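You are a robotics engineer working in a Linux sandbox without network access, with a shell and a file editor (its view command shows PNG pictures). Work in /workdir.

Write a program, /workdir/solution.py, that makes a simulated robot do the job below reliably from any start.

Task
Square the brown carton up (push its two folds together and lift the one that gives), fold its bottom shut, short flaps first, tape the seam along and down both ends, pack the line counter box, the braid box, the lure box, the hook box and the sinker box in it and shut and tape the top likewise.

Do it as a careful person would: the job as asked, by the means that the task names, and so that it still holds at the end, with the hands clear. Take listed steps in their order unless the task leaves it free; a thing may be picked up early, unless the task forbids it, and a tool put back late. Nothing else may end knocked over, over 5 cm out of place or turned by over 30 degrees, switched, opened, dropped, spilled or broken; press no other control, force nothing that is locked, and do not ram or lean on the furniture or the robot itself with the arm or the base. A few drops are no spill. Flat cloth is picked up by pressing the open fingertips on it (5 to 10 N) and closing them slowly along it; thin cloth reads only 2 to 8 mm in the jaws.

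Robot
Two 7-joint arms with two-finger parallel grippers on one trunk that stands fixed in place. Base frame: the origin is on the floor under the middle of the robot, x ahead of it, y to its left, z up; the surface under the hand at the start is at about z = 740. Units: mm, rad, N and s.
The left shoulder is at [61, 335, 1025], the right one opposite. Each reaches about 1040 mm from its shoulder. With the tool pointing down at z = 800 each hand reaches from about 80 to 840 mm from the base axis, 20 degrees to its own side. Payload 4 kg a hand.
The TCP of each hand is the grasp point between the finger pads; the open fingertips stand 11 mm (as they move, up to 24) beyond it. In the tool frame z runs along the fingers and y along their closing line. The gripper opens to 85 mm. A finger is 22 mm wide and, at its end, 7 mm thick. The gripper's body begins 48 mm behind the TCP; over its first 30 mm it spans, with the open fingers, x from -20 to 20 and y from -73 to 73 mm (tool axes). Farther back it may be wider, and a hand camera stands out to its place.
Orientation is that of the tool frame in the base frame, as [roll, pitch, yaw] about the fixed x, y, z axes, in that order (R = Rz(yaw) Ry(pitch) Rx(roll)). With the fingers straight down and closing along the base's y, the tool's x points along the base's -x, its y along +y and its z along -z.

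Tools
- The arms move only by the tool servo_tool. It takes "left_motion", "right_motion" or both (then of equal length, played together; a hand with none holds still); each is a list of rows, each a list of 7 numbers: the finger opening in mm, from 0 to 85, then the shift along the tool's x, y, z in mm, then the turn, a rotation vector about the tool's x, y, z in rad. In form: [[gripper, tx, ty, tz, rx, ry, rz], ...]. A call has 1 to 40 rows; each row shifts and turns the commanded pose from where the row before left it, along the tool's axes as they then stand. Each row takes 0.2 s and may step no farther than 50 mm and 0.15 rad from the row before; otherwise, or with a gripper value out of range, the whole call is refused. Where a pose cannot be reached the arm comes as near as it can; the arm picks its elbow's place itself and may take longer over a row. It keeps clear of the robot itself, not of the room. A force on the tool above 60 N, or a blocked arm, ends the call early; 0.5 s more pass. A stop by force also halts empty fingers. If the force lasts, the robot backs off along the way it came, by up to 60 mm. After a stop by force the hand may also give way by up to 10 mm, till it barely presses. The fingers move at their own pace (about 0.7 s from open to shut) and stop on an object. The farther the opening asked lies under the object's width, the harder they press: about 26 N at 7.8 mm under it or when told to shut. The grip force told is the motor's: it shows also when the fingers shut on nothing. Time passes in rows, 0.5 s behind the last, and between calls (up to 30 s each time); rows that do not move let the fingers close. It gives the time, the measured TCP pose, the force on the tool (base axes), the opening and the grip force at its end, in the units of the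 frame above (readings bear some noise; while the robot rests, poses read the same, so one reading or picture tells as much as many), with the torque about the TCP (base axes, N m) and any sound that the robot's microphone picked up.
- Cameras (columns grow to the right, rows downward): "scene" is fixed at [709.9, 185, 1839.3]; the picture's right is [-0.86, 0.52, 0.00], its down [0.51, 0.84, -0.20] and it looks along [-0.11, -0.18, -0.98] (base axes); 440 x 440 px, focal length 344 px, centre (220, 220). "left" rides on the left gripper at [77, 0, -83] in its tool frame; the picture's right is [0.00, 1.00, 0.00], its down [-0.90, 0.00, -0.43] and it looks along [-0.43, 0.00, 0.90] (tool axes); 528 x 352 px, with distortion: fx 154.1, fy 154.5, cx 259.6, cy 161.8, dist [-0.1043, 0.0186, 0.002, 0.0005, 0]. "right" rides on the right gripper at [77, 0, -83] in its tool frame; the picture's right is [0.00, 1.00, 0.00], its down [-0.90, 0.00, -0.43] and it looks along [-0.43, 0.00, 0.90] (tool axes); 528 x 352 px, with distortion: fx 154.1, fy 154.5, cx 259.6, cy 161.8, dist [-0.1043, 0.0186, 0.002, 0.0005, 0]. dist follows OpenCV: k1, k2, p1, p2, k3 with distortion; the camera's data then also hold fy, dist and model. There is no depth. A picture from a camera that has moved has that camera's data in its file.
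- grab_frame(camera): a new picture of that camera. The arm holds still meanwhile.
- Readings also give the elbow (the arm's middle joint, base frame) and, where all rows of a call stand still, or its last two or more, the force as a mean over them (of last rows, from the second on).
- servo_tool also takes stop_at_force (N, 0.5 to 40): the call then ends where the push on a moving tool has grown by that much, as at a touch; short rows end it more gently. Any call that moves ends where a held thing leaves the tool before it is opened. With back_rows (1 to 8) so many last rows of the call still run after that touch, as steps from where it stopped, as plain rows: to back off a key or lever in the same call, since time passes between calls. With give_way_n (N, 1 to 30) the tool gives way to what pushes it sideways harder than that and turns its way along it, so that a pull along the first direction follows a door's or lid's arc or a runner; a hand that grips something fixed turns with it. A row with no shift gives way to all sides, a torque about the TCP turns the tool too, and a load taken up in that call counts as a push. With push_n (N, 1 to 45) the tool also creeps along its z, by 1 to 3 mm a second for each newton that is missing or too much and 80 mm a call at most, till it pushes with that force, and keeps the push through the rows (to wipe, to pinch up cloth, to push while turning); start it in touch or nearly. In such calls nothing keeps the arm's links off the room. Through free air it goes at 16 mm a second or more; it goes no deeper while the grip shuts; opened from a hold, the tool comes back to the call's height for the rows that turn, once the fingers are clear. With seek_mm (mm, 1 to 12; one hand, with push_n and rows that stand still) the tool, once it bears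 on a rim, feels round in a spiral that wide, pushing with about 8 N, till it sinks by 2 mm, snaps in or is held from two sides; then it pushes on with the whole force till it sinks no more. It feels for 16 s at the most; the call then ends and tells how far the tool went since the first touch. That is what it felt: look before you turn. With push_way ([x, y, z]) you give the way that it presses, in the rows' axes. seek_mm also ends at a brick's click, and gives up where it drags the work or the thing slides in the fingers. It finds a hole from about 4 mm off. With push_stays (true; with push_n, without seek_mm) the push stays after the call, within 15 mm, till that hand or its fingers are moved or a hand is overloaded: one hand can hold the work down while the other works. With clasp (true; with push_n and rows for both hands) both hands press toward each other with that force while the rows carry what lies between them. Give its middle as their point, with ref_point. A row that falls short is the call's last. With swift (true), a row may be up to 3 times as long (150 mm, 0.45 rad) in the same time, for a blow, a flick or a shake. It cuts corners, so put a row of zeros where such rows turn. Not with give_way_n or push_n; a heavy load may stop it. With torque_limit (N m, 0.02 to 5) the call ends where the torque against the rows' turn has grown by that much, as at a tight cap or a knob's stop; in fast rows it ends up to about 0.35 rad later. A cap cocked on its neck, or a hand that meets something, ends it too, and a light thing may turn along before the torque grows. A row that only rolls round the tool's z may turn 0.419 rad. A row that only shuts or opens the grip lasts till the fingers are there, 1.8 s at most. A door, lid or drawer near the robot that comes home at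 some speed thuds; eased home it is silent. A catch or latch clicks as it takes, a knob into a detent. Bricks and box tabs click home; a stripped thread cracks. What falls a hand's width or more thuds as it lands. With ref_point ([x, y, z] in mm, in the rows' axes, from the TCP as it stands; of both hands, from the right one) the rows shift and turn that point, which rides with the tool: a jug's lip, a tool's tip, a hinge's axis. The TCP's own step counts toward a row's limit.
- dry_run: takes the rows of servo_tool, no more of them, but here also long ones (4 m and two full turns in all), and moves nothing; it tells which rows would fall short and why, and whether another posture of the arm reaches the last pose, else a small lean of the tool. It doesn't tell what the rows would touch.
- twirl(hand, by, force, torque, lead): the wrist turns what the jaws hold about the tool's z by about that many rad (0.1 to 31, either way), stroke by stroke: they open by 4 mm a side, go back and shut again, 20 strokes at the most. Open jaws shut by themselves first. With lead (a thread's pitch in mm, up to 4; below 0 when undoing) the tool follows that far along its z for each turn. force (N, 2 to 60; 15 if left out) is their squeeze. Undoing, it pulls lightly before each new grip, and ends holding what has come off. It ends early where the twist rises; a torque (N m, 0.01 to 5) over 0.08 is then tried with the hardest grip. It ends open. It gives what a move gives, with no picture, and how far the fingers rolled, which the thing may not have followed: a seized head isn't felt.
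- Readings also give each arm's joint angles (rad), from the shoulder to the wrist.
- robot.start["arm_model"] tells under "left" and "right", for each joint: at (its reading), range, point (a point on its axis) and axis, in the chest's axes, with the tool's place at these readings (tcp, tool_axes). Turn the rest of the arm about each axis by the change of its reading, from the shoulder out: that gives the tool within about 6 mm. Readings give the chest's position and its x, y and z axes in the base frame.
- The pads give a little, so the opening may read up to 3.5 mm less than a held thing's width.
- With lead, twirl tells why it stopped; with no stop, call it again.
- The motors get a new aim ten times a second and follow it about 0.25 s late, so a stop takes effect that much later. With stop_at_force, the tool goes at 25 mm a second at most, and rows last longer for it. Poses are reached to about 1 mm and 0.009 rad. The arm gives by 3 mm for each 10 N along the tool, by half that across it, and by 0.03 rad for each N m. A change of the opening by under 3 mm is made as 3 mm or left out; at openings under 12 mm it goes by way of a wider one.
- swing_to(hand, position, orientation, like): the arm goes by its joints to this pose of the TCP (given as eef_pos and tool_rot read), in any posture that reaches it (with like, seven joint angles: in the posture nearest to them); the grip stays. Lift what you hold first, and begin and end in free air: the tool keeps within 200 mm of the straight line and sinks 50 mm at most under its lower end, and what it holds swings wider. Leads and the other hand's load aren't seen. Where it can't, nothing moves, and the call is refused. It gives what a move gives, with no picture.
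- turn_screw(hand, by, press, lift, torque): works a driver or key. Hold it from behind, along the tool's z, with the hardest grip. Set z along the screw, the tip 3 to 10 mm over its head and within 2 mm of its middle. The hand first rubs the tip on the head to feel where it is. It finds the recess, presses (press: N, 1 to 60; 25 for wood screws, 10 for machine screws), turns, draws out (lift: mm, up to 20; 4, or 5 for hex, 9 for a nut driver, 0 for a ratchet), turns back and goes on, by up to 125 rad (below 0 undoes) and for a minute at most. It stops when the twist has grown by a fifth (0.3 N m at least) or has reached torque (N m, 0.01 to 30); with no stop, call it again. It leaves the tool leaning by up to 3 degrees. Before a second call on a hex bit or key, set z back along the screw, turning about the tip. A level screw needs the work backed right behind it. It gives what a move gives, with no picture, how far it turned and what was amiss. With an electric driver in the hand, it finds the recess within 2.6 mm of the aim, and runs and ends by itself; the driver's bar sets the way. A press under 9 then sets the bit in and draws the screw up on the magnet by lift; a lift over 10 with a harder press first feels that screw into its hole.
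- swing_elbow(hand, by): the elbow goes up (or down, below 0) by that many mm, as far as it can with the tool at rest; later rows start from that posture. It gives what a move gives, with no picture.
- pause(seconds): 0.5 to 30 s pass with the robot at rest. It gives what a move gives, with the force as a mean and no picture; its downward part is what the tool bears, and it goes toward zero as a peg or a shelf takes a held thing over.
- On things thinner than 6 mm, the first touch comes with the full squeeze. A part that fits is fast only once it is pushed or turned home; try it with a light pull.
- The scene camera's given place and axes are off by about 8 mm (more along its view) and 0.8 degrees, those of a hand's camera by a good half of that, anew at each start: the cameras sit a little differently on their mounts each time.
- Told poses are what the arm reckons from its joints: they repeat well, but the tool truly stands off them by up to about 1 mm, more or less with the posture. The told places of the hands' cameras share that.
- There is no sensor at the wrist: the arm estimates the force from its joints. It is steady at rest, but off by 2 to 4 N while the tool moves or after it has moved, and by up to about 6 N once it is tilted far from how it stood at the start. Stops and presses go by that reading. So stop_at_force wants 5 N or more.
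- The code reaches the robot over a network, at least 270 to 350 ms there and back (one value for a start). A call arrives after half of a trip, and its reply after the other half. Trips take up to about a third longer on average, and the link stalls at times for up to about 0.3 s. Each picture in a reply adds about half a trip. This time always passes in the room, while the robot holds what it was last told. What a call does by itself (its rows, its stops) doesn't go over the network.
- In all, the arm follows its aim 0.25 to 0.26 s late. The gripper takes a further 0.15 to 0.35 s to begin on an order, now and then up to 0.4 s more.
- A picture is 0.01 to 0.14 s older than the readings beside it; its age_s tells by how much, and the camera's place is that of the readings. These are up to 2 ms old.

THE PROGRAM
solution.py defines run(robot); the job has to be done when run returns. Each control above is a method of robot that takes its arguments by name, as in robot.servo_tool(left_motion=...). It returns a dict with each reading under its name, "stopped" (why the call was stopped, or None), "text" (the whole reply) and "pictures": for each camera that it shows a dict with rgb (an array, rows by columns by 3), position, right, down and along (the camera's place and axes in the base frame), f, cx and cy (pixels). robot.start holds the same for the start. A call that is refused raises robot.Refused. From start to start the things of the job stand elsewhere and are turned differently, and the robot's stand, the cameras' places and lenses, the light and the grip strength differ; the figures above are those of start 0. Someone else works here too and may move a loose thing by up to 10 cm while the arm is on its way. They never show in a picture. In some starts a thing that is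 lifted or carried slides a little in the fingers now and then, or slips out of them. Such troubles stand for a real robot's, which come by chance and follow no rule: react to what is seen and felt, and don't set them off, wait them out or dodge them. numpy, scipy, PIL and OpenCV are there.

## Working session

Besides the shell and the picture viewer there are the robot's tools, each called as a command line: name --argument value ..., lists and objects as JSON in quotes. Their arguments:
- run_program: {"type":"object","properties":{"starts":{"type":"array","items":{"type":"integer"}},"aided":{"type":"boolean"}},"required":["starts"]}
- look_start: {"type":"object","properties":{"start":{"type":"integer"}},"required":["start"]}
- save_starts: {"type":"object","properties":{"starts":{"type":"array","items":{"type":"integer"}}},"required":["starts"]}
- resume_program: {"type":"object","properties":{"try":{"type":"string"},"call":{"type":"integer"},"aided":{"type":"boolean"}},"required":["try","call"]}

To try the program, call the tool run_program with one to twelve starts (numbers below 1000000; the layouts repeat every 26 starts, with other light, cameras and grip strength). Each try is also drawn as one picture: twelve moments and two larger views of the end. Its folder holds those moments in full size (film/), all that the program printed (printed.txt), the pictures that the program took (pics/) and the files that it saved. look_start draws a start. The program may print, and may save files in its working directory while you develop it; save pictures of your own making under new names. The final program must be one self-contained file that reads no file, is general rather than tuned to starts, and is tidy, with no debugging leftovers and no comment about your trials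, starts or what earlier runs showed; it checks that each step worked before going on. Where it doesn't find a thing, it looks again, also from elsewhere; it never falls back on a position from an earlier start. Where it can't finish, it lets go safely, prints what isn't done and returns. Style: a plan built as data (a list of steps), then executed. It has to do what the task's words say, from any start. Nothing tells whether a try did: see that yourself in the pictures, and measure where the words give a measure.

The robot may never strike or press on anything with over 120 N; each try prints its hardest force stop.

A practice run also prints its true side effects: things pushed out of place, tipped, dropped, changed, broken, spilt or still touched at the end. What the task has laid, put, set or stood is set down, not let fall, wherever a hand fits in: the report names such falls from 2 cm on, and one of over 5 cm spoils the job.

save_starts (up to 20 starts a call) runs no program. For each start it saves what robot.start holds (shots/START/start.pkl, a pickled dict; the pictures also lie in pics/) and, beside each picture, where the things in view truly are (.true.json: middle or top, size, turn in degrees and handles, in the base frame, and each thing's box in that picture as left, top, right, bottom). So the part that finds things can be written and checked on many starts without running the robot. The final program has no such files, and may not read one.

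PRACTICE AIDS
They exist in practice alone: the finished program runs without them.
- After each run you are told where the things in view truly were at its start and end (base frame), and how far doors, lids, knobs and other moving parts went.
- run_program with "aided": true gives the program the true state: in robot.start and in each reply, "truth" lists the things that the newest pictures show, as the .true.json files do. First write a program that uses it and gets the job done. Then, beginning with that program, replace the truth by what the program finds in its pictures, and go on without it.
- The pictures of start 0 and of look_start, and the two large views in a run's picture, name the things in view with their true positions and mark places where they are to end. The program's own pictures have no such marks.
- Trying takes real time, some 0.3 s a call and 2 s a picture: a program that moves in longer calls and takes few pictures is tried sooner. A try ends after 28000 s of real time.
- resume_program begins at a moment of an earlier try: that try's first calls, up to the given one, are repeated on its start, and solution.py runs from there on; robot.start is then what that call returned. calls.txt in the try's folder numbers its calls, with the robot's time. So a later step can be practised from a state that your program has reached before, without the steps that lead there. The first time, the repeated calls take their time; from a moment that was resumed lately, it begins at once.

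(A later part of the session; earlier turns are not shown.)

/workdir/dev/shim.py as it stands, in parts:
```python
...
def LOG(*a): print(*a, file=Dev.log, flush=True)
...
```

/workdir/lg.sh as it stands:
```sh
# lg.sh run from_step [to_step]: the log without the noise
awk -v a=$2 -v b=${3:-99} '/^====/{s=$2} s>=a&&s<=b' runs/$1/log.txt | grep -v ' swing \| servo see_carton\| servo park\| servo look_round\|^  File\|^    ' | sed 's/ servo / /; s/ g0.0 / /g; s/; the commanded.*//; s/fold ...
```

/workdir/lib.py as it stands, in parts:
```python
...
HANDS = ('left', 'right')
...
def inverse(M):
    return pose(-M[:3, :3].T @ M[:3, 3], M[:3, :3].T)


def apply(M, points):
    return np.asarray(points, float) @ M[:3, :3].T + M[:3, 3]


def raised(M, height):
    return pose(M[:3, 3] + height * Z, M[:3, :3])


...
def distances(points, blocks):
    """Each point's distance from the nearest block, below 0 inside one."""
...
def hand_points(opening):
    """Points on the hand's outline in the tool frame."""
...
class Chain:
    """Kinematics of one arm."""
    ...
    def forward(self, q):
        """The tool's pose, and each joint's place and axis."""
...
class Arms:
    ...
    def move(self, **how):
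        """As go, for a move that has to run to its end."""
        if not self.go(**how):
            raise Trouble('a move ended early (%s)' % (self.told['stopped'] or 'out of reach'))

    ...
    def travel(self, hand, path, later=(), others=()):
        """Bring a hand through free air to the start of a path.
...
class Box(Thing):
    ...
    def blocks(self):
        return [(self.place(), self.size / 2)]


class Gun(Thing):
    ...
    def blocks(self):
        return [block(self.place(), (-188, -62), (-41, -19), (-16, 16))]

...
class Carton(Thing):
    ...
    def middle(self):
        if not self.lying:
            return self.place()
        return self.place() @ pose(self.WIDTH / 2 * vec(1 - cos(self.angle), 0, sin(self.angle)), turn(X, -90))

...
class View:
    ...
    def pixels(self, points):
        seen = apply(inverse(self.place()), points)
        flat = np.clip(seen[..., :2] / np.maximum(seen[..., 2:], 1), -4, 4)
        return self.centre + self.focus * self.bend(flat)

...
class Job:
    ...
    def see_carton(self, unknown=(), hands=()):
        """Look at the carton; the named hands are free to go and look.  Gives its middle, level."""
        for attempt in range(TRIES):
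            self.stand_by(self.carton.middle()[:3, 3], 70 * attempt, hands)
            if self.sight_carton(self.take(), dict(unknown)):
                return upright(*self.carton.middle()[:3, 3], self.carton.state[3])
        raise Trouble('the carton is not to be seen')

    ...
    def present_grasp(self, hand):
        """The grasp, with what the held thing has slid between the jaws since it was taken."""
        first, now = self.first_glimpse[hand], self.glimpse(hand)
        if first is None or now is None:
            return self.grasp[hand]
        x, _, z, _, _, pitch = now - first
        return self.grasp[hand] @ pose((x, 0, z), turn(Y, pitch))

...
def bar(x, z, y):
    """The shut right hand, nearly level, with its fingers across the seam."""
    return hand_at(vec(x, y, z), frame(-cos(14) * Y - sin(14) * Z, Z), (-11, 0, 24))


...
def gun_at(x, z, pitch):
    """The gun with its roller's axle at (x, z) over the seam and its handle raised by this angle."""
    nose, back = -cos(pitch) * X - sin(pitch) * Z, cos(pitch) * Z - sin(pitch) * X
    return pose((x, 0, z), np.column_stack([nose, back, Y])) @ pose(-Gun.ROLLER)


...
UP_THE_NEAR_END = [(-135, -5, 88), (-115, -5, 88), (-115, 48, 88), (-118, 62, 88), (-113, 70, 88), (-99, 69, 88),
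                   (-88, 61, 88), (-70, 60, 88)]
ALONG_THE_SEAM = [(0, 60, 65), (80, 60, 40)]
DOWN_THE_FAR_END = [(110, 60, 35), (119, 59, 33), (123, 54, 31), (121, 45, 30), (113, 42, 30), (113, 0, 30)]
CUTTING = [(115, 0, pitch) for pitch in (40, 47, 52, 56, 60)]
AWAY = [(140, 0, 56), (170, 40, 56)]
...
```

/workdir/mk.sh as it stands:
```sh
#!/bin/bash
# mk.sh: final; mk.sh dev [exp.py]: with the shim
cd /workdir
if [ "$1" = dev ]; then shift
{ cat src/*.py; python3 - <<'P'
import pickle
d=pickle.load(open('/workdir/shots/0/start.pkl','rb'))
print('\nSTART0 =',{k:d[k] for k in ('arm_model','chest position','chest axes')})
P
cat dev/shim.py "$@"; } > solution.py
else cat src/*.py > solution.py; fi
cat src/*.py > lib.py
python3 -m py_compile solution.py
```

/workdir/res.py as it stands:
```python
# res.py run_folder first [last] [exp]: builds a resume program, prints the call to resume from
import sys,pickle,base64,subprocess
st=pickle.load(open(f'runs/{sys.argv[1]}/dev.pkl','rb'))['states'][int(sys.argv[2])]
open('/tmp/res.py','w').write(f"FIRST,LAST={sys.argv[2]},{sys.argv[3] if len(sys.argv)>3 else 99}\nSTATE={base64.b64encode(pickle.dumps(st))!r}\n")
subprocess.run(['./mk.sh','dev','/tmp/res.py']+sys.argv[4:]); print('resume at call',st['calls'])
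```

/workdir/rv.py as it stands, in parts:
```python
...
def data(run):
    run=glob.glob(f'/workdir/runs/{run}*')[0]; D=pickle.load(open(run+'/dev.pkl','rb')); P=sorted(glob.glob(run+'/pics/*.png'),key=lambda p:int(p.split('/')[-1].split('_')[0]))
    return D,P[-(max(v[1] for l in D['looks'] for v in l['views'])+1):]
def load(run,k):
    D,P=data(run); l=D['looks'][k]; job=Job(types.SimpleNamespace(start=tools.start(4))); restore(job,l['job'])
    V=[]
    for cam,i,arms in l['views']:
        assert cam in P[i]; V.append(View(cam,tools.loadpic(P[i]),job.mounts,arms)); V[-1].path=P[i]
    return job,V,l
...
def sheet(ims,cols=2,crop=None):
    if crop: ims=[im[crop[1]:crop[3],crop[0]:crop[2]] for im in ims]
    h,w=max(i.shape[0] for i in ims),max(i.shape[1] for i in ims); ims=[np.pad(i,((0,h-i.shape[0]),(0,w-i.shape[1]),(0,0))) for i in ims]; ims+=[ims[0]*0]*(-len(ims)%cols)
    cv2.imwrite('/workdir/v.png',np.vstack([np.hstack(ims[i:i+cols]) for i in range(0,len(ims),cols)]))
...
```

```bash
cd /workdir; W=150 bash lg.sh 042_start1 9 13 | grep -v "take_box\|let_go"; ls runs/042_start1 runs/042_start1/film
```

```text
==== 9 pack the line counter box
  SEE carton #13  0s a0.55  629 90 93 | 92 2 1 1 1 err [-0.1  0.5  0.2] | -0 2 -1 1 0 tilt 0 
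  SEE line counter box #14  0s a68 53 [ 601.6 -209.3   13.1] err [-0.2  0.8  0.   0.1  0. ]
  SEE line counter box #15  0s a76 67 [ 602.7 -210.1   13. ] err [ 0.7 -0.3  0.  -0.   0. ]
  SEE held #16 line counter box [-1.  -0.1 -1.1 -0.2  0.1  0.9] 82 77 [-0.9  0.2  0.1]
245 582s set_box_in R 648 44 984 F 1 -2 2 g51.7 
  SEE carton #17  0s a0.48  629 92 94 | 91 2 1 2 2 err [ 1.1  0.   0.3] | -2 2 -0 2 1 tilt 0 
  SEE held #18 line counter box [-1.2 -1.3 -2.  -0.1 -0.4  0. ] 79 67 [-1.7 -0.5 -0.1]
250 587s set_box_in R 649 44 854 F -1 -2 1 g51.7 
251 590s set_box_in R 650 44 800 F 0 -0 2 g51.7 
253 595s set_box_in R 649 45 985 F -1 -1 2 g58.9 
  SEE carton #19  0s a0.49  630 91 94 | 91 2 0 2 3 err [ 0.6 -0.3  0.4] | -2 2 -1 2 2 tilt 0 
  SEE inside #20 line counter box True 66 12 at -47 -24 -23 -4 err [ 1.1 -1.   1.  -0.8  0. ]
258 601s sweep R 649 45 984 F -1 -1 2 
259 604s sweep R 619 44 828 F 1 0 3 
260 606s sweep R 627 44 792 F -1 -1 2 
261 608s sweep R 627 44 792 F -1 -2 2 g14.1 
262 611s sweep R 627 44 792 F -0 -2 2 g28.1 
263 613s sweep R 626 44 792 F -1 -1 2 g41.0 
264 615s sweep R 626 44 792 F -0 -1 2 
265 618s sweep R 650 45 984 F -0 1 1 
  SEE carton #21  1s a0.51  634 91 94 | 91 2 1 2 3 err [ 0.8  0.4  0. ] | -1 2 3 2 2 tilt 0 
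  SEE inside #22 line counter box False 25 5 at -47 -46 -23 -4 err [-0.1  3.8  0.4 -3.8  0. ]
==== 10 pack the braid box
  SEE carton #23  0s a0.50  634 91 94 | 91 2 1 2 3 err [ 0.8  0.4 -0. ] | -1 2 3 2 2 tilt 0 
  SEE braid box #24  0s a59 18 [ 501.2 -163.2   88. ] err [-0.2 -0.2  0.   0.   0. ]
  SEE braid box #25  0s a76 42 [ 500.3 -163.7   88. ] err [-0.7  0.7  0.   0.   0. ]
  SEE held #26 braid box [-1.3  0.8 -2.6 -0.1  0.2  0.5] 80 15 [ 0.6  0.1 -0.2]
291 658s set_box_in L 646 140 985 F -0 1 -1 g51.7 
  SEE carton #27  0s a0.56  634 90 94 | 92 -1 -0 2 3 err [-0.6  0.3 -0.1] | -0 -1 1 2 1 tilt 0 
  SEE held #28 braid box [-1.7  1.8 -3.5  0.1 -0.  -0.2] 74 63 [-0.1  0.8 -0.3]
296 664s set_box_in L 646 138 851 F -0 -0 -0 g51.7 
297 667s set_box_in L 647 139 813 F 0 1 3 g51.7 STOP 12 stopped in row 11 (left hand): the force on the tool changed
299 672s set_box_in L 647 139 983 F 0 -0 -0 g58.9 
  SEE carton #29  1s a0.59  634 89 94 | 92 1 -0 2 3 err [-0.6  0.5 -0.3] | -0 -0 1 2 1 tilt 0 
  SEE inside #30 braid box True 67 24 at 46 -29 -26 -3 err [-0.7  1.2  1.   0.7  0. ]
304 677s sweep L 647 139 983 F 0 0 -0 
305 680s sweep L 620 134 827 F 1 -0 0 
306 682s sweep L 622 134 822 F 0 0 4 STOP 8 stopped in row 4 (left hand): the force on the tool changed 
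307 684s sweep L 647 142 983 F 1 -1 -2 
  SEE carton #31  0s a0.59  634 89 94 | 92 1 -0 2 3 err [-0.6  0.6 -0.2] | -0 -0 1 2 1 tilt 0 
  SEE inside #32 braid box True 74 21 at 46 -29 -26 -2 err [-0.6  1.6  1.   1.5  0. ]
312 689s sweep L 647 142 982 F 1 -1 -2 
313 691s sweep L 619 135 827 F 1 -1 1 
314 694s sweep L 620 135 810 F 0 -0 3 STOP 8 stopped in row 7 (left hand): the force on the tool changed 
315 696s sweep L 648 141 983 F 0 -0 -1 
  SEE carton #33  1s a0.57  634 89 94 | 92 1 -0 2 3 err [-0.2  0.4 -0.1] | -0 -0 1 2 1 tilt 0 
  SEE inside #34 braid box True 69 23 at 46 -29 -26 -3 err [ 0.3  1.3  1.   0.8  0. ]
320 701s sweep L 648 140 983 F 0 -1 -1 
321 704s sweep L 620 135 827 F 1 -2 -1 
322 706s sweep L 622 134 822 F 1 -2 2 STOP 8 stopped in row 5 (left hand): the force on the tool changed 
323 708s sweep L 647 141 982 F 0 1 -1 
  SEE carton #35  1s a0.57  634 89 94 | 92 1 -0 2 3 err [-0.3  0.5 -0.1] | -0 -0 1 2 1 tilt 0 
  SEE inside #36 braid box True 72 20 at 46 -29 -26 -3 err [ 0.1  1.2  1.   1.2  0. ]
==== 11 pack the lure box
  SEE carton #37  0s a0.57  634 89 94 | 92 1 -0 1 2 err [-0.1  0.4 -0.2] | -0 0 1 1 1 tilt 0 
  SEE lure box #38  0s a67 71 [447.8 -88.1  39. ] err [ 0.4  0.8  0.  -1.   0. ]
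  SEE lure box #39  0s a81 64 [447.  -89.8  39.5] err [-1.2  0.   0.  -0.5  0. ]
  SEE held #40 lure box [  2.9  -0.1 -10.8   0.4   0.  -12.1] 47 50 [ 4.   0.2 -3.5]
346 734s set_box_in L 616 62 983 F 1 -1 -0 g37.6 
  SEE carton #41  0s a0.51  634 90 94 | 93 4 -0 2 4 err [ 0.1  0.  -0.1] | 0 2 1 2 2 tilt 0 
  SEE held #42 lure box [ 2.4  0.4 -4.9  0.4 -0.   0. ] 79 68 [ 4.1 -0.1 -3.1]
351 740s set_box_in L 612 59 837 F 1 -0 -0 g37.6 
352 743s set_box_in L 612 58 787 F -2 -0 10 g37.6 
354 749s set_box_in L 615 61 983 F 1 -1 -0 g45.2 
  SEE carton #43  0s a0.54  634 90 94 | 93 5 -0 2 4 err [ 0.1  0.5 -0.1] | 0 3 1 2 2 tilt 0 
  SEE inside #44 lure box True 69 23 at -43 32 -30 -1 err [-4.4  1.1  1.   0.   0. ]
==== 12 pack the hook box
  SEE carton #45  0s a0.54  634 90 94 | 93 5 -0 2 4 err [ 0.1  0.3 -0.2] | 0 3 1 2 3 tilt 0 
  SEE hook box #46  0s a68 60 [378.1 -69.6  41.4] err [ 0.3  0.3  0.  -0.6  0. ]
  SEE hook box #47  0s a73 65 [376.5 -71.4  42.1] err [-2.  -0.   0.   0.1  0. ]
  SEE held #48 hook box [-2.8 -0.6 -1.5 -0.2 -0.1  2.3] 84 69 [-2.4 -0.3 -0.5]
378 783s set_box_in L 605 148 983 F 2 -1 -0 g37.6 
  SEE carton #49  0s a0.50  634 89 94 | 92 4 0 2 2 err [-0.1  0.4  0. ] | -0 3 1 2 1 tilt 0 
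  SEE held #50 hook box [-3.3  0.6 -1.  -0.1 -0.2  0.7] 79 31 [-1.9  0.4 -0.3]
383 788s set_box_in L 605 148 843 F 2 -2 1 g37.6 
384 790s set_box_in L 606 148 838 F 0 -2 3 g37.6 STOP 12 stopped in row 5 (left hand): the force on the tool changed 
386 794s set_box_in L 607 148 983 F 3 -1 -0 g45.2 
  SEE carton #51  0s a0.55  634 89 94 | 92 3 0 1 2 err [-0.4  0.7  0.1] | -0 2 2 1 1 tilt 0 
  SEE inside #52 hook box True 59 13 at 58 31 -32 1 err [-1.5  0.5  1.   0.6  0. ]
==== 13 pack the sinker box
  SEE carton #53  0s a0.56  634 89 94 | 92 2 1 1 2 err [-0.5  0.8  0.1] | -0 1 2 1 0 tilt 0 
  SEE sinker box #54  0s a69 70 [ 343.8    2.1  150.5] err [ 0.2  0.1  0.   1.5  0. ]
  SEE sinker box #55  0s a67 80 [ 343.1    1.7  149. ] err [ 0.6  0.7  0.  -0.   0. ]
  SEE held #56 sinker box [-1.6  0.8 -0.3 -0.4 -0.  -6.7] 68 69 [-0.6 -0.3 -0.1]
412 830s set_box_in L 620 76 983 F 2 -1 -2 g43.7 
  SEE carton #57  0s a0.57  634 88 94 | 93 3 -0 3 3 err [-1.2  0.3  0.2] | 1 3 1 3 2 tilt 0 
  SEE held #58 sinker box [-2.6  0.5  0.8 -0.1 -0.  -6.3] 67 66 [-0.4 -0.3  0.2]
417 835s set_box_in L 620 75 871 F 3 -2 -2 g43.7 
418 838s set_box_in L 620 75 816 F 2 -2 -1 g43.7 
420 843s set_box_in L 620 75 984 F 1 -1 -1 g51.3 
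  SEE carton #59  0s a0.57  634 89 94 | 93 4 -1 4 5 err [-1.   0.2 -0. ] | 1 3 1 4 4 tilt 0 
  SEE inside #60 sinker box True 74 37 at -12 22 -2 2 err [-1.2  0.6  2.  -0.3  4. ]
runs/042_start1:
calls.txt
dev.pkl
film
film.png
log.txt
pics
printed.txt
solution.py

runs/042_start1/film:
00_380s.png
01_458s.png
02_558s.png
03_621s.png
04_697s.png
05_749s.png
06_816s.png
07_903s.png
08_1022s.png
09_1055s.png
10_1115s.png
11_1170s.png
```

View /workdir/start0/pics/000_scene.png

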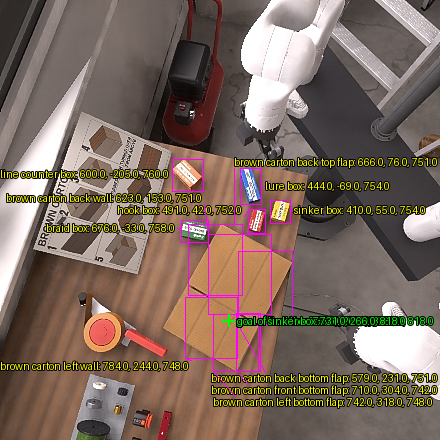

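```bash
cd /workdir; cat rv.py; cat lk.py; grep -n "^297\|^306\|^314\|^322\|^384\|^352\|^251\|^260\|^418" runs/042_start1/log.txt | cut -c1-260; W=150 bash lg.sh 042_start1 14 18
```

```text
# replay of looks: job,views=load(run,k)
import sys,pickle,glob,json,cv2,numpy as np,types,functools
import lib,tools
from lib import *
np.set_printoptions(precision=1,suppress=True,linewidth=200)
_s=open('/workdir/dev/shim.py').read(); exec(_s[_s.index('def restore'):_s.index('_take,_sc')])
@functools.lru_cache(99)
def data(run):
    run=glob.glob(f'/workdir/runs/{run}*')[0]; D=pickle.load(open(run+'/dev.pkl','rb')); P=sorted(glob.glob(run+'/pics/*.png'),key=lambda p:int(p.split('/')[-1].split('_')[0]))
    return D,P[-(max(v[1] for l in D['looks'] for v in l['views'])+1):]
def load(run,k):
    D,P=data(run); l=D['looks'][k]; job=Job(types.SimpleNamespace(start=tools.start(4))); restore(job,l['job'])
    V=[]
    for cam,i,arms in l['views']:
        assert cam in P[i]; V.append(View(cam,tools.loadpic(P[i]),job.mounts,arms)); V[-1].path=P[i]
    return job,V,l
def draw(v,things,others=(),k=2):
    im=cv2.resize(cv2.imread(v.path),None,fx=k,fy=k,interpolation=cv2.INTER_CUBIC)
    for t in things:
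        for p in v.pixels(along(wires(t),*v.edge_spots(t,others,3))): cv2.circle(im,tuple(int(x) for x in (p+0.5)*k),1,(255,255,0),-1)
    return im
def sheet(ims,cols=2,crop=None):
    if crop: ims=[im[crop[1]:crop[3],crop[0]:crop[2]] for im in ims]
    h,w=max(i.shape[0] for i in ims),max(i.shape[1] for i in ims); ims=[np.pad(i,((0,h-i.shape[0]),(0,w-i.shape[1]),(0,0))) for i in ims]; ims+=[ims[0]*0]*(-len(ims)%cols)
    cv2.imwrite('/workdir/v.png',np.vstack([np.hstack(ims[i:i+cols]) for i in range(0,len(ims),cols)]))
def set_arms(job,**qs):
    a=job.arms; a.told=dict(a.told)
    for h,(q,g) in qs.items():
        q=np.array(q)/100; M=a.chain[h].forward(q)[0]; a.aim[h]=M; a.opening[h]=g
        a.told.update({h+'_eef_pos':M[:3,3],h+'_tool_rot':Rotation.from_matrix(M[:3,:3]).as_euler('xyz'),h+'_joint angles':q,h+'_grip_width':g})
def rooms(job,hand,track):
    a=job.arms; o=HANDS[1-HANDS.index(hand)]; out={}
    groups=dict(room=job.room()[:2],leaflet=job.room()[2:3],wall=job.room()[3:],things=job.things(),other=a.body(o))
    for q in track:
        M,J,_=a.chain[hand].forward(q); parts=dict(arm=(np.array([*np.linspace(J[2],J[3],4),*np.linspace(J[3],J[5],7)]),48),hand=(apply(M,hand_points(a.opening[hand])),0))
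        if a.load[hand]: parts['load']=(apply(M,outline(a.load[hand],4)),0)
        v=min((distances(p,b).min()-r,n,g) for n,(p,r) in parts.items() for g,b in groups.items())
        print('%s %.0f %s-%s'%(M[:3,3].round(),*v),end='; ')
    print()
# lk.py run look[:cam]... : sheet of the pictures of looks
import sys,pickle,glob,cv2,numpy as np
run=sys.argv[1]; D=pickle.load(open(f'runs/{run}/dev.pkl','rb')); P=sorted(glob.glob(f'runs/{run}/pics/*.png'))
n=max(v[1] for l in D['looks'] for v in l['views'])+1; P=P[-n:]
ims=[]
for a in sys.argv[2:]:
    k,_,c=a.partition(':')
    for cam,i,_ in D['looks'][int(k)]['views']:
        if not c or cam[0] in c:
            assert cam in P[i],(cam,P[i]); im=cv2.imread(P[i])
            if cam=='scene': im=cv2.resize(im[90:330,40:400],(528,352),interpolation=cv2.INTER_CUBIC)
            cv2.putText(im,f'{k}{cam[0]}',(4,16),0,0.6,(0,255,255),2); ims.append(im)
cols=2 if len(ims) in (2,4) else min(3,len(ims)); ims+=[ims[0]*0]*(-len(ims)%cols)
cv2.imwrite('v.png',np.vstack([np.hstack(ims[i:i+cols]) for i in range(0,len(ims),cols)]))
71:251 590s servo set_box_in R 650 44 800 F 0 -0 2 g51.7 q[91 106 66 110 259 -91 -182] 
78:260 606s servo sweep R 627 44 792 F -1 -1 2 g0.0 q[75 119 59 73 258 -136 -187] 
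104:297 667s servo set_box_in L 647 139 813 F 0 1 3 g51.7 q[49 81 20 147 -2 63 -200] STOP 12 stopped in row 11 (left hand): the force on the tool changed
111:306 682s servo sweep L 622 134 822 F 0 0 4 g0.0 q[40 93 14 113 -12 116 -190] STOP 8 stopped in row 4 (left hand): the force on the tool changed 
117:314 694s servo sweep L 620 135 810 F 0 -0 3 g0.0 q[39 94 15 114 -15 114 -187] STOP 8 stopped in row 7 (left hand): the force on the tool changed 
123:322 706s servo sweep L 622 134 822 F 1 -2 2 g0.0 q[41 93 18 113 -17 116 -187] STOP 8 stopped in row 5 (left hand): the force on the tool changed 
142:352 743s servo set_box_in L 612 58 787 F -2 -0 10 g37.6 q[34 111 8 90 -37 134 -183] 
163:384 790s servo set_box_in L 606 148 838 F 0 -2 3 g37.6 q[-31 123 -117 112 -250 -133 86] STOP 12 stopped in row 5 (left hand): the force on the tool changed 
186:418 838s servo set_box_in L 620 75 816 F 2 -2 -1 g43.7 q[26 101 7 105 -48 124 144] 
==== 14 fold the short flaps of the top
  SEE carton #61  0s a0.57  634 89 94 | 93 4 -1 4 5 err [-1.2  0.2 -0. ] | 1 4 1 4 4 tilt 0 
429 854s fold L 623 245 920 F 3 -0 1 
  SEE carton #62  0s a0.50  633 90 94 | 92 2 -1 2 2 err [ 0.6  0.9 -0.1] | -0 1 1 2 0 tilt 0 
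435 870s fold L 629 154 832 F 0 -2 3 R 638 30 848 F 2 0 7 
436 891s pause fold L 629 156 830 F 2 -3 2 R 638 30 847 F 2 0 7 
437 895s fold L 629 159 972 F 1 -2 -1 R 638 21 971 F 1 -1 2 
  SEE carton #63  3s a0.53  634 90 94 | 92 80 -1 65 3 err [ 0.   0.8  0.1] | -1 -0 1 -2 3 tilt 0 
442 901s fold L 629 158 902 F 2 0 1 
444 903s fold R 640 9 910 F 2 -2 1 
  SEE carton #64  0s a0.51  634 89 94 | 92 80 -0 67 4 err [-0.9  1.  -0.2] | -0 -0 1 0 3 tilt 0 
448 908s fold L 629 154 830 F 2 -2 4 R 638 28 845 F 2 1 5 
449 929s pause fold L 629 154 830 F 2 -3 4 R 638 28 845 F 1 1 4 
450 933s fold L 629 157 973 F 1 -0 -1 R 638 20 972 F 1 -1 1 
  SEE carton #65  3s a0.52  634 89 94 | 92 80 0 67 3 err [-0.3  0.8 -0.2] | -1 -0 2 -2 3 tilt 0 
==== 15 fold the long flaps of the top
  SEE carton #66  0s a0.54  633 89 94 | 93 81 2 67 3 err [-0.5  1.4  0.1] | 0 0 4 -2 2 tilt 0 
458 943s fold L 677 104 946 F 1 -2 -0 g85.1 
460 948s fold R 542 8 959 F 3 -2 3 
  SEE carton #67  0s a0.59  632 89 94 | 92 80 3 67 0 err [-0.4  2.2 -0. ] | -0 -0 5 -2 -0 tilt 0 
464 953s fold L 678 92 835 F 1 1 3 g85.5 
465 960s fold R 616 24 869 F 1 -0 6 
466 962s fold L 677 105 946 F 2 -1 -0 g85.1 
  SEE carton #68  2s a0.53  633 89 95 | 93 90 89 88 2 err [-1.   1.2  0.5] | 1 0 -1 -2 1 tilt 0 
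471 968s fold L 729 100 965 F 3 -0 1 
472 975s fold L 651 94 873 F 5 2 6 
473 1006s pause fold L 651 93 872 F 5 1 5 R 614 26 869 F -1 -0 7 
474 1022s pause fold L 651 93 872 F 5 1 5 R 614 26 869 F -1 -0 7 
475 1026s fold L 684 96 969 F 3 -1 0 R 577 0 963 F 1 1 4 
  SEE carton #69  2s a0.60  627 92 97 | 93 88 53 87 50 err [ 0.2  0.2 -0.2] | 0 -1 -0 -2 -2 tilt 0 
==== 16 tape the top
  SEE carton #70  2s a0.64  627 91 98 | 93 88 52 86 51 err [-0.3  0.6  0.1] | 0 -0 -1 -2 -1 tilt 0 
487 1055s hold_flaps R 628 131 860 F 2 -3 13 
  SEE carton #71  1s a0.58  627 91 98 | 92 88 86 81 89 err [-0.7  0.6  0.3] | -0 -2 1 -9 -1 tilt 0 BAD
  SEE tape gun #72  0s a65 44 [1042.    58.6  -39. ] 
498 1074s take_gun L 915 122 808 F 3 0 0 g60.4 
499 1076s take_gun L 949 94 774 F 3 1 -0 g60.4 
500 1078s take_gun L 948 94 775 F 3 -0 3 g22.0 
  SEE held #73 tape gun [ 4.2 -3.7  1.1 -2.3 -0.2 -0.5] 76 28 None
502 1084s take_gun L 871 158 925 F 3 0 -5 g22.0 
504 1089s run_tape L 648 -95 1024 F 1 0 -4 g22.0 
  SEE carton #74  0s a0.59  626 92 98 | 92 93 86 91 90 err [ 0.5  1.   0. ] | -0 3 0 1 -0 tilt 0 
  SEE held #75 tape gun [ 6.7 -3.2  2.3 -2.4  0.1 -0.7] 66 45 None
509 1100s run_tape L 634 -0 1064 F 1 -4 7 g22.0  heard: rip, snap, rip, rip, rip
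510 1102s run_tape R 491 114 883 F 1 -1 2 
511 1110s run_tape L 592 306 1009 F 2 -2 3 g22.0  heard: rip, rip, rip, rip, rip
512 1113s run_tape R 616 31 878 F 2 -1 3 
513 1115s run_tape R 616 30 860 F -4 -2 14 
  SEE carton #76  0s a0.46  626 94 97 | 92 91 89 92 93 err [-0.9 -0.4  0.5] | -0 1 -1 2 2 tilt 0 
517 1123s run_tape L 587 372 918 F 2 8 -2 g22.0  heard: rip, rip, rip, snap, rip
518 1125s run_tape L 589 347 944 F 2 5 -4 g22.0  heard: rip
519 1127s run_tape L 591 327 959 F 2 5 -5 g22.0  heard: snap
520 1130s run_tape L 588 350 1016 F 2 -1 -4 g22.0 
522 1135s lay_gun_down L 871 156 923 F 2 0 -3 g22.0 
  SEE held #77 tape gun [ 4.2 -4.7  1.5 -1.9  0.  -1.1] 75 28 None
524 1141s lay_gun_down L 950 97 784 F 2 -1 -4 g22.0 
525 1142s lay_gun_down L 952 95 775 F 2 0 -0 g22.0 
526 1145s let_go L 952 95 772 F 2 1 1 g60.8 
527 1147s lay_gun_down L 882 147 840 F 3 1 0 g60.4 
  SEE tape gun #78  0s a66 48 [1047.5   56.3  -38.1] 
530 1150s tape_seam R 508 76 939 F 1 -1 2 
532 1154s taped L 562 374 871 F 5 -0 1 g60.8 
534 1158s taped R 634 -194 868 F 1 -1 2 
  SEE carton #79  0s a0.46  626 93 97 | 93 89 88 92 88 err [-1.2  0.3  0.2] | 0 -1 -3 2 -2 tilt 0 
==== 17 push the tape gun back to its place
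==== 18 take the hands away
540 1164s clear_hands L 562 374 870 F 5 -0 1 g85.1 R 634 -194 868 F 1 -1 3 g85.1 
```

```bash
cd /workdir; cat > /tmp/z.py <<'P'
from rv import *
ims=[]
for k in (10,80):
    job,V,l=load('042',k)
    for v in V:
        p=v.pixels(job.carton.middle()[:3,3][None])[0].astype(int); im=cv2.imread(v.path); x,y=max(p[0]-110,0),max(p[1]-100,0)
        ims.append(cv2.resize(im[y:y+200,x:x+220],None,fx=3,fy=3,interpolation=cv2.INTER_CUBIC))
sheet(ims,2)
P
PYTHONPATH=. python /tmp/z.py; grep -n "^50[5-9]\|^51[0-9]" runs/042_start1/calls.txt | cut -c1-200
```

```text
505:505 1089.5 s grab_frame
506:506 1090.0 s grab_frame
507:507 1090.5 s grab_frame
508:508 1091.4 s grab_frame
509:509 1099.9 s servo_tool
510:510 1102.1 s servo_tool
511:511 1110.3 s servo_tool
512:512 1112.7 s servo_tool
513:513 1115.1 s servo_tool
514:514 1115.4 s grab_frame
515:515 1115.9 s grab_frame
516:516 1116.4 s grab_frame
517:517 1123.0 s servo_tool
518:518 1125.2 s servo_tool
519:519 1127.2 s servo_toolTraceback (most recent call last):
  File "/tmp/z.py", line 1, in <module>
    from rv import *
  File "/workdir/rv.py", line 2, in <module>
    import sys,pickle,glob,json,cv2,numpy as np,types,functools
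ModuleNotFoundError: No module named 'cv2'
```

View /workdir/v.png

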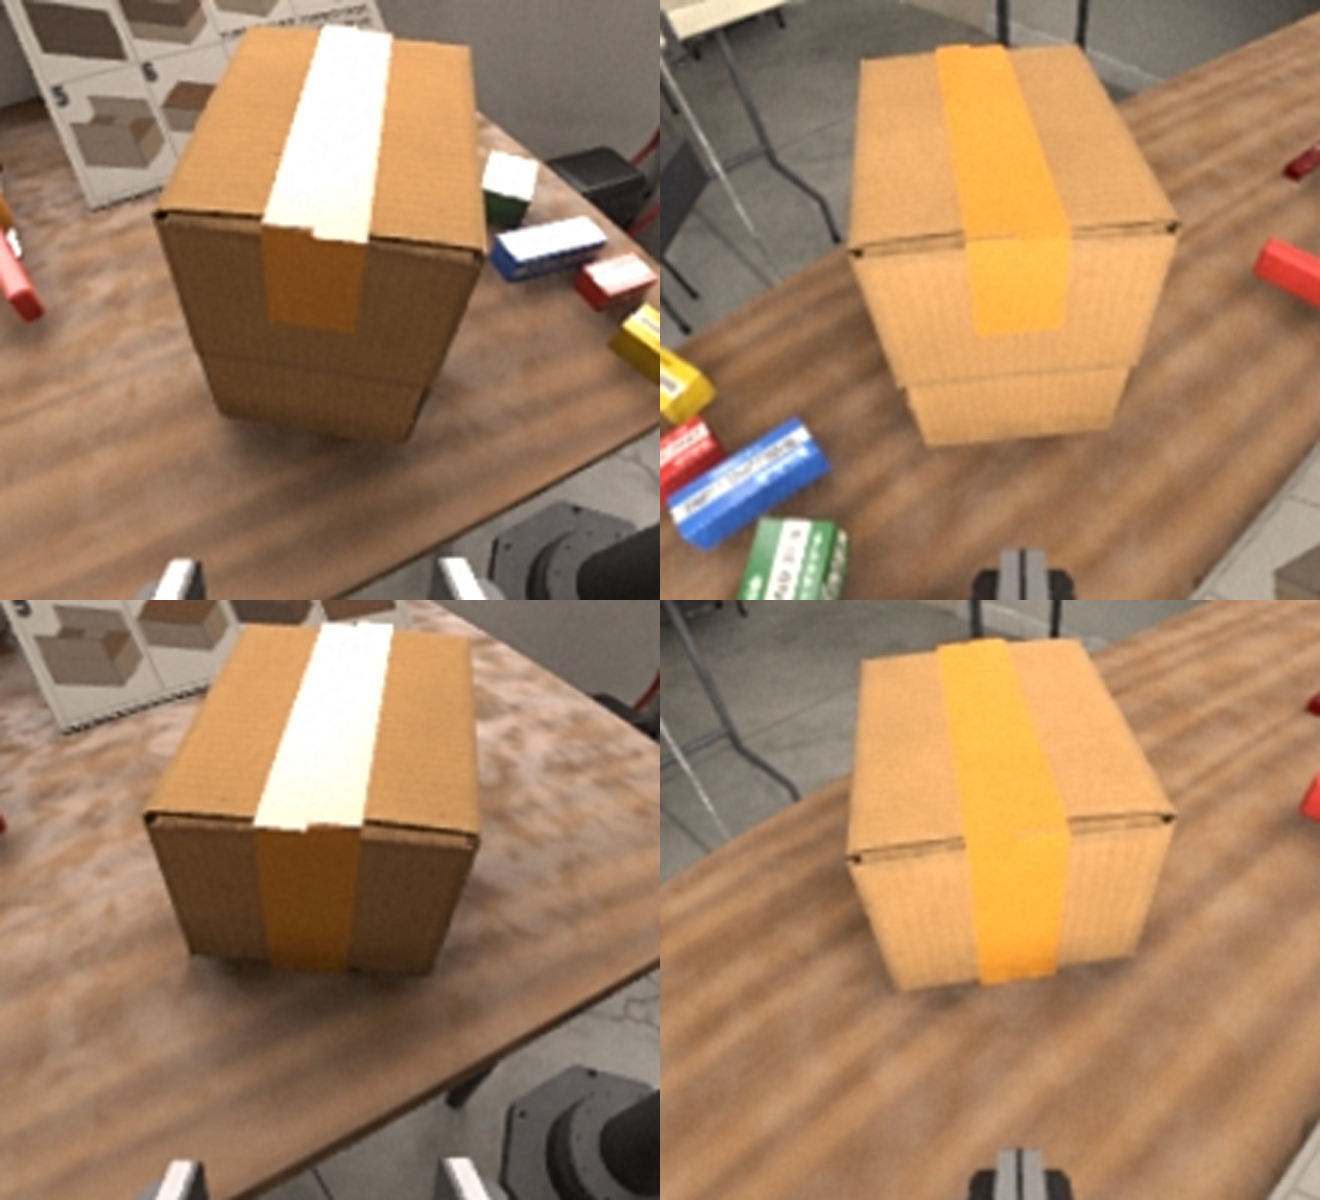

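```bash
cd /workdir; cat > z.py <<'P'
from rv import *
D,P=data('042')
for k in (10,79,80): print(k,[(n,{a:b for a,b in t.items() if a not in('name','box')}) for n,t in D['looks'][k]['truth'].items() if 'flap' not in n and 'wall' not in n and 'box' not in n])
# what the hand met
for look,hand,q,g in ((27,'left',[49,81,20,147,-2,63,-200],52),(31,'left',[40,93,14,113,-12,116,-190],0),(33,'left',[39,94,15,114,-15,114,-187],0),(49,'left',[-31,123,-117,112,-250,-133,86],38),(17,'right',[91,106,66,110,259,-91,-182],52),(21,'right',[75,119,59,73,258,-136,-187],0),(41,'left',[34,111,8,90,-37,134,-183],38),(57,'left',[26,101,7,105,-48,124,144],44)):
    job,V,l=load('042',look); job.arms.chain={h:Chain(D['states'][9]['model'],h) for h in HANDS}
    M=job.arms.chain[hand].forward(np.array(q)/100)[0]; W=job.carton.middle(); H=inverse(W)@M; hp=hand_points(g); d=distances(apply(M,hp),job.carton.blocks()); o=np.argsort(d)[:3]
    print(look,hand,'tcp',H[:3,3],'z',H[:3,2].round(2)*100,'x',H[:3,0].round(2)*100,[(hp[i].round(),apply(H,hp[i]).round(),d[i].round(1)) for i in o[:2]])
P
python z.py | sed 's/array//g; s/np.float64//g'
cat > dev/x1.py <<'P'
def run_tape(job, way):
    arms = job.arms
    arms.travel('left', way)
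    W, grasp = job.see_carton(), inverse(job.present_grasp('left'))
    def roll(stations, speed=30):
        arms.move(left=[W @ gun_at(*station) @ grasp for station in stations], speed=speed, rest=1)
    def fine(stations):
        for s in stations: LOG('   at',s); roll([s])
    fine([(-135,-5,88),(-125,-5,88),(-120,-5,88),(-115,-5,88),(-115,3,88),(-115,11,88),(-115,19,88),(-115,27,88),(-115,37,88)]+UP_THE_NEAR_END[2:])
    arms.move(right=[raised(arms.aim['right'], 25), W @ bar(40, 75, 110)])
    roll(ALONG_THE_SEAM, 45)
    arms.move(right=[W @ bar(-60, 75, 110), W @ bar(-60, 70, -2)])
    arms.move(right=W @ bar(-60, 44, -2), speed=20, rest=1)
    W = job.see_carton()
    fine(DOWN_THE_FAR_END[:-1]+[(113,z,30) for z in (32,24,16,8,0)])
    arms.heard = ''
    for station in CUTTING:
        fine([station])
        if 'snap' in arms.heard:
            break
    roll(AWAY, 60)
P
python res.py 042_start1 16 16 dev/x1.py
```

```text
10 [('brown carton', {'centre': [553.0, 60.0, 866.0], 'size': [220.0, 101.0, 4.0], 'yaw': -80.0, 'tilt': 90, 'foot_top_z': [816.0, 917.0]}), ('inside', {'top': [628.0, 73.0, 911.0], 'size': [208.0, 138.0], 'yaw': -80.0}), ('carton leaflet', {'centre': [875.0, -262.0, 825.0], 'size': [420.0, 293.0, 170.0], 'yaw': -135.0, 'tilt': 0, 'foot_top_z': [740.0, 910.0]})]
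79 [('brown carton', {'centre': [702.0, 106.0, 792.0], 'size': [220.0, 101.0, 4.0], 'yaw': -83.0, 'tilt': 90, 'foot_top_z': [742.0, 843.0]}), ('carton leaflet', {'centre': [875.0, -262.0, 825.0], 'size': [420.0, 293.0, 170.0], 'yaw': -135.0, 'tilt': 0, 'foot_top_z': [740.0, 910.0]})]
80 [('brown carton', {'centre': [702.0, 106.0, 792.0], 'size': [220.0, 101.0, 4.0], 'yaw': -83.0, 'tilt': 90, 'foot_top_z': [742.0, 843.0]}), ('carton leaflet', {'centre': [875.0, -262.0, 825.0], 'size': [420.0, 293.0, 170.0], 'yaw': -135.0, 'tilt': 0, 'foot_top_z': [740.0, 910.0]})]
27 left tcp [ 49.2 -18.5  22.9] z [  1. -29. -96.] x [100.   1.   1.] [(([ 18., -69., -78.]), ([66., 70., 78.]), (4.3)), (([-18., -69., -78.]), ([30., 70., 77.]), (4.5))]
31 left tcp [45.2 11.2 28.3] z [   2.    4. -100.] x [100.   0.   2.] [(([ 18., -63., -78.]), ([ 61.,  71., 109.]), (4.4)), (([-18., -63., -78.]), ([ 25.,  71., 109.]), (4.5))]
33 left tcp [48.3  9.1 19.7] z [   1.    5. -100.] x [100.  -0.   1.] [(([-18., -63., -78.]), ([ 30.,  68., 101.]), (6.9)), (([ 18., -63., -78.]), ([ 66.,  68., 101.]), (6.9))]
49 left tcp [59.1 26.4 44.2] z [-36.  21. -91.] x [ 93.   8. -35.] [(([ 18., -62., -59.]), ([ 97.,  76., 106.]), (-0.4)), (([ 18., -57., -40.]), ([90., 75., 87.]), (0.3))]
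17 right tcp [-46.4 -16.    9.8] z [ -0. -27. -96.] x [100.  -0.  -0.] [(([-18., -69., -78.]), ([-64.,  71.,  66.]), (3.5)), (([ 18., -69., -78.]), ([-28.,  71.,  66.]), (3.5))]
21 right tcp [-49.5   7.   -1.4] z [  -1.    1. -100.] x [100.  -1.  -1.] [(([ -56.,   22., -116.]), ([-104.,  -15.,  115.]), (2.8)), (([ -56.,  -22., -116.]), ([-104.,   29.,  115.]), (3.6))]
41 left tcp [-28.7  24.9  -5.8] z [-20.  25. -95.] x [ 98.   4. -20.] [(([ 18., -67., -78.]), ([ 5., 71., 82.]), (4.1)), (([ 18., -62., -59.]), ([ 2., 71., 62.]), (4.1))]
57 left tcp [-12.2  16.1  24.5] z [-33.  20. -92.] x [-94.  -6.  32.] [(([-18.,  68., -78.]), ([ 31.,  68., 105.]), (6.2)), (([-18.,  64., -59.]), ([25., 68., 86.]), (6.8))]
resume at call 478
```

resume_program --try "042_start1" --call 478 --aided true

```text
start 1: the program ran to its end; ended at 1182 s after 82 calls; force stops 0; side effects: none; picture: runs/043_start1/film.png
truly, at the start (base frame, mm): line counter box middle [602.0, -210.0, 760.0], turned -167.0 degrees; brown carton inside top [676.0, 161.0, 818.0], turned -149.0 degrees; braid box middle [501.0, -163.0, 758.0], turned 88.0 degrees; lure box middle [448.0, -89.0, 754.0], turned -140.0 degrees; hook box middle [378.0, -70.0, 752.0], turned -138.0 degrees; sinker box middle [344.0, 2.0, 754.0], turned -31.0 degrees; brown carton back bottom flap middle [525.0, 121.0, 751.0], turned to 0.0 degrees (shut 90.0, open 0.0); brown carton front bottom flap middle [653.0, 199.0, 742.0], turned to 0.0 degrees (shut 90.0, open 0.0); brown carton back wall middle [571.0, 45.0, 751.0], turned to 178.0 degrees (shut 90.0, open 0.0); brown carton left bottom flap middle [685.0, 214.0, 748.0], turned to 0.0 degrees (shut 90.0, open 0.0); brown carton left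 wall middle [729.0, 141.0, 748.0], turned to 2.0 degrees (shut 90.0, open 0.0); brown carton back top flap middle [617.0, -31.0, 751.0], turned to 0.0 degrees (shut 90.0, open 0.0); brown carton front top flap middle [745.0, 47.0, 742.0], turned to 0.0 degrees (shut 90.0, open 0.0); brown carton left top flap middle [773.0, 68.0, 748.0], turned to 0.0 degrees (shut 90.0, open 0.0)
truly, at the end (base frame, mm): brown carton middle [702.0, 105.0, 792.0], turned -83.0 degrees; lure box middle [460.0, -98.0, 754.0], turned -141.0 degrees; brown carton left wall middle [612.0, 203.0, 792.0], turned to 87.5 degrees (shut 90.0, open 0.0); brown carton right wall middle [641.0, -19.0, 792.0], turned to 87.5 degrees (shut 90.0, open 0.0); brown carton left top flap middle [619.0, 165.0, 839.0], turned to 90.0 degrees (shut 90.0, open 0.0); brown carton right top flap middle [634.0, 19.0, 839.0], turned to 90.0 degrees (shut 90.0, open 0.0); carton leaflet middle [875.0, -262.0, 825.0], turned -135.0 degrees; brown carton back top flap middle [589.0, 84.0, 843.0], turned to 90.2 degrees (shut 90.0, open 0.0); brown carton front top flap middle [664.0, 100.0, 843.0], turned to 90.3 degrees (shut 90.0, open 0.0); brown carton back wall middle [551.0, 79.0, 792.0], turned to 92.5 degrees (shut 90.0, open 0.0)
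truly, parts that move: brown carton back bottom flap turns from 90 (shut) to 0 (open) degrees: 0 at the start, 0 to 90.3 on the way, 90 at the end; brown carton front bottom flap turns from 90 (shut) to 0 (open) degrees: 0 at the start, 0 to 90.3 on the way, 90 at the end; brown carton back wall turns from 90 (shut) to 0 (open) degrees: 178 at the start, 92.5 to 178 on the way, 92.5 at the end; brown carton left bottom flap turns from 90 (shut) to 0 (open) degrees: 0 at the start, 0 to 90 on the way, 89.7 at the end; brown carton left wall turns from 90 (shut) to 0 (open) degrees: 2 at the start, 2 to 87.5 on the way, 87.5 at the end; brown carton back top flap turns from 90 (shut) to 0 (open) degrees: 0 at the start, 0 to 90.3 on the way, 90.2 at the end; brown carton front top flap turns from 90 (shut) to 0 (open) degrees: 0 at the start, 0 to 90.3 on the way, 90.3 at the end; brown carton left top flap turns from 90 (shut) to 0 (open) degrees: 0 at the start, 0 to 133.3 on the way, 90 at the end
bad carton look 1 step 16
done 16
```

```bash
cd /workdir; W=150 bash lg.sh 043_start1 16 | grep -A1 "   at\|SEE held" | grep -v "^--" | paste - - | sed 's/fine L//; s/\t/ /' | cut -c1-150; grep "   at" -A1 runs/043_start1/log.txt | grep -v "^--" | sed 's/ q\[[^]]*\]//; s/servo fine//' | paste - - | cut -c1-120
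```

```text
  SEE held #3 tape gun [-0.2 -3.9  1.  -2.  -0.1 -0.4] 77 23 None 502 1083s take_gun L 872 158 925 F 2 0 -5 g22.0 
  SEE held #5 tape gun [ 3.1 -3.3  1.6 -1.5 -0.8 -0.3] 64 44 None    at (-135, -5, 88)
509 1094s  643 -64 990 F 1 1 -4 g22.0     at (-125, -5, 88)
510 1096s  642 -56 992 F 3 -3 -5 g22.0     at (-120, -5, 88)
511 1097s  640 -53 992 F 3 -5 -5 g22.0  heard: rip    at (-115, -5, 88)
512 1098s  640 -49 992 F 3 -8 -5 g22.0     at (-115, 3, 88)
513 1100s  639 -49 1000 F 2 -6 -6 g22.0  heard: snap, rip    at (-115, 11, 88)
514 1101s  639 -49 1007 F 2 -6 -7 g22.0     at (-115, 19, 88)
515 1102s  639 -48 1015 F 2 -6 -7 g22.0  heard: rip    at (-115, 27, 88)
516 1104s  639 -48 1024 F 2 -6 -6 g22.0     at (-115, 37, 88)
517 1105s  638 -48 1034 F 2 -5 -6 g22.0  heard: rip    at (-115, 48, 88)
518 1107s  639 -49 1046 F 2 -5 -4 g22.0     at (-118, 62, 88)
519 1108s  640 -49 1059 F 1 -2 -4 g22.0     at (-113, 70, 88)
520 1110s  640 -42 1066 F 2 0 -5 g22.0     at (-99, 69, 88)
521 1111s  638 -28 1066 F 1 -1 -2 g22.0     at (-88, 61, 88)
522 1113s  635 -17 1060 F 2 -1 2 g22.0  heard: rip    at (-70, 60, 88)
523 1115s  633 0 1060 F 2 -2 4 g22.0  heard: rip    at (110, 60, 35)
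531 1134s  586 350 994 F 3 -1 4 g22.0  heard: rip    at (119, 59, 33)
532 1137s  584 364 986 F 3 0 -4 g22.0     at (123, 54, 31)
533 1138s  583 372 976 F 3 0 -4 g22.0     at (121, 45, 30)
534 1140s  583 374 964 F 3 3 -3 g22.0  heard: rip    at (113, 42, 30)
535 1141s  584 370 962 F 3 8 -2 g22.0     at (113, 32, 30)
536 1143s  585 369 952 F 3 8 -2 g22.0  heard: rip    at (113, 24, 30)
537 1144s  584 369 944 F 2 8 -2 g22.0     at (113, 16, 30)
538 1146s  584 369 935 F 3 7 -3 g22.0  heard: rip    at (113, 8, 30)
539 1147s  584 370 927 F 2 8 -2 g22.0     at (113, 0, 30)
540 1148s  584 370 919 F 2 8 -2 g22.0  heard: snap, rip    at (115, 0, 40)
541 1150s  587 345 945 F 1 5 -5 g22.0     at (115, 0, 47)
542 1152s  590 325 960 F 1 4 -5 g22.0  heard: snap   SEE held #7 tape gun [ 0.1 -3.9  2.3 -1.8  0.4 -0.9] 75 28 None
547 1164s lay_gun_down L 890 142 851 F 2 0 1 STOP 17 stopped in row 7 (left hand): the held thing left the tool;  heard: thud 
   at (-135, -5, 88)	509 1094s  L 643 -64 990 F 1 1 -4 g22.0 
   at (-125, -5, 88)	510 1096s  L 642 -56 992 F 3 -3 -5 g22.0 
   at (-120, -5, 88)	511 1097s  L 640 -53 992 F 3 -5 -5 g22.0  heard: rip
   at (-115, -5, 88)	512 1098s  L 640 -49 992 F 3 -8 -5 g22.0 
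   at (-115, 3, 88)	513 1100s  L 639 -49 1000 F 2 -6 -6 g22.0  heard: snap, rip
   at (-115, 11, 88)	514 1101s  L 639 -49 1007 F 2 -6 -7 g22.0 
   at (-115, 19, 88)	515 1102s  L 639 -48 1015 F 2 -6 -7 g22.0  heard: rip
   at (-115, 27, 88)	516 1104s  L 639 -48 1024 F 2 -6 -6 g22.0 
   at (-115, 37, 88)	517 1105s  L 638 -48 1034 F 2 -5 -6 g22.0  heard: rip
   at (-115, 48, 88)	518 1107s  L 639 -49 1046 F 2 -5 -4 g22.0 
   at (-118, 62, 88)	519 1108s  L 640 -49 1059 F 1 -2 -4 g22.0 
   at (-113, 70, 88)	520 1110s  L 640 -42 1066 F 2 0 -5 g22.0 
   at (-99, 69, 88)	521 1111s  L 638 -28 1066 F 1 -1 -2 g22.0 
   at (-88, 61, 88)	522 1113s  L 635 -17 1060 F 2 -1 2 g22.0  heard: rip
   at (-70, 60, 88)	523 1115s  L 633 0 1060 F 2 -2 4 g22.0  heard: rip
   at (110, 60, 35)	531 1134s  L 586 350 994 F 3 -1 4 g22.0  heard: rip
   at (119, 59, 33)	532 1137s  L 584 364 986 F 3 0 -4 g22.0 
   at (123, 54, 31)	533 1138s  L 583 372 976 F 3 0 -4 g22.0 
   at (121, 45, 30)	534 1140s  L 583 374 964 F 3 3 -3 g22.0  heard: rip
   at (113, 42, 30)	535 1141s  L 584 370 962 F 3 8 -2 g22.0 
   at (113, 32, 30)	536 1143s  L 585 369 952 F 3 8 -2 g22.0  heard: rip
   at (113, 24, 30)	537 1144s  L 584 369 944 F 2 8 -2 g22.0 
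   at (113, 16, 30)	538 1146s  L 584 369 935 F 3 7 -3 g22.0  heard: rip
   at (113, 8, 30)	539 1147s  L 584 370 927 F 2 8 -2 g22.0 
   at (113, 0, 30)	540 1148s  L 584 370 919 F 2 8 -2 g22.0  heard: snap, rip
   at (115, 0, 40)	541 1150s  L 587 345 945 F 1 5 -5 g22.0 
   at (115, 0, 47)	542 1152s  L 590 325 960 F 1 4 -5 g22.0  heard: snap
```

```bash
cd /workdir; W=170 bash lg.sh 043_start1 16 | tail -14; python lk.py 043_start1 7:l 8:ls 10:l
```

```text
   at (115, 0, 40)
541 1150s fine L 587 345 945 F 1 5 -5 g22.0 
   at (115, 0, 47)
542 1152s fine L 590 325 960 F 1 4 -5 g22.0  heard: snap
543 1155s run_tape L 586 349 1017 F 1 -0 -5 g22.0 
545 1161s lay_gun_down L 872 156 923 F 3 -1 -4 g22.0 
  SEE held #7 tape gun [ 0.1 -3.9  2.3 -1.8  0.4 -0.9] 75 28 None
547 1164s lay_gun_down L 890 142 851 F 2 0 1 STOP 17 stopped in row 7 (left hand): the held thing left the tool;  heard: thud
548 1166s let_go L 890 142 851 F 2 0 1 g60.4 
  SEE tape gun #8  0s a69 47 [987.8 105.3 -30.7] 
551 1170s tape_seam R 507 73 945 F 1 0 1 
553 1174s taped L 560 372 872 F 4 -0 0 g60.4 
555 1179s taped R 637 -196 876 F 1 -2 2 
  SEE carton #9  1s a0.45  626 92 98 | 92 92 91 81 88 err [-0.2  0.3  0.1] | -0 2 1 -9 -2 tilt 0 
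```

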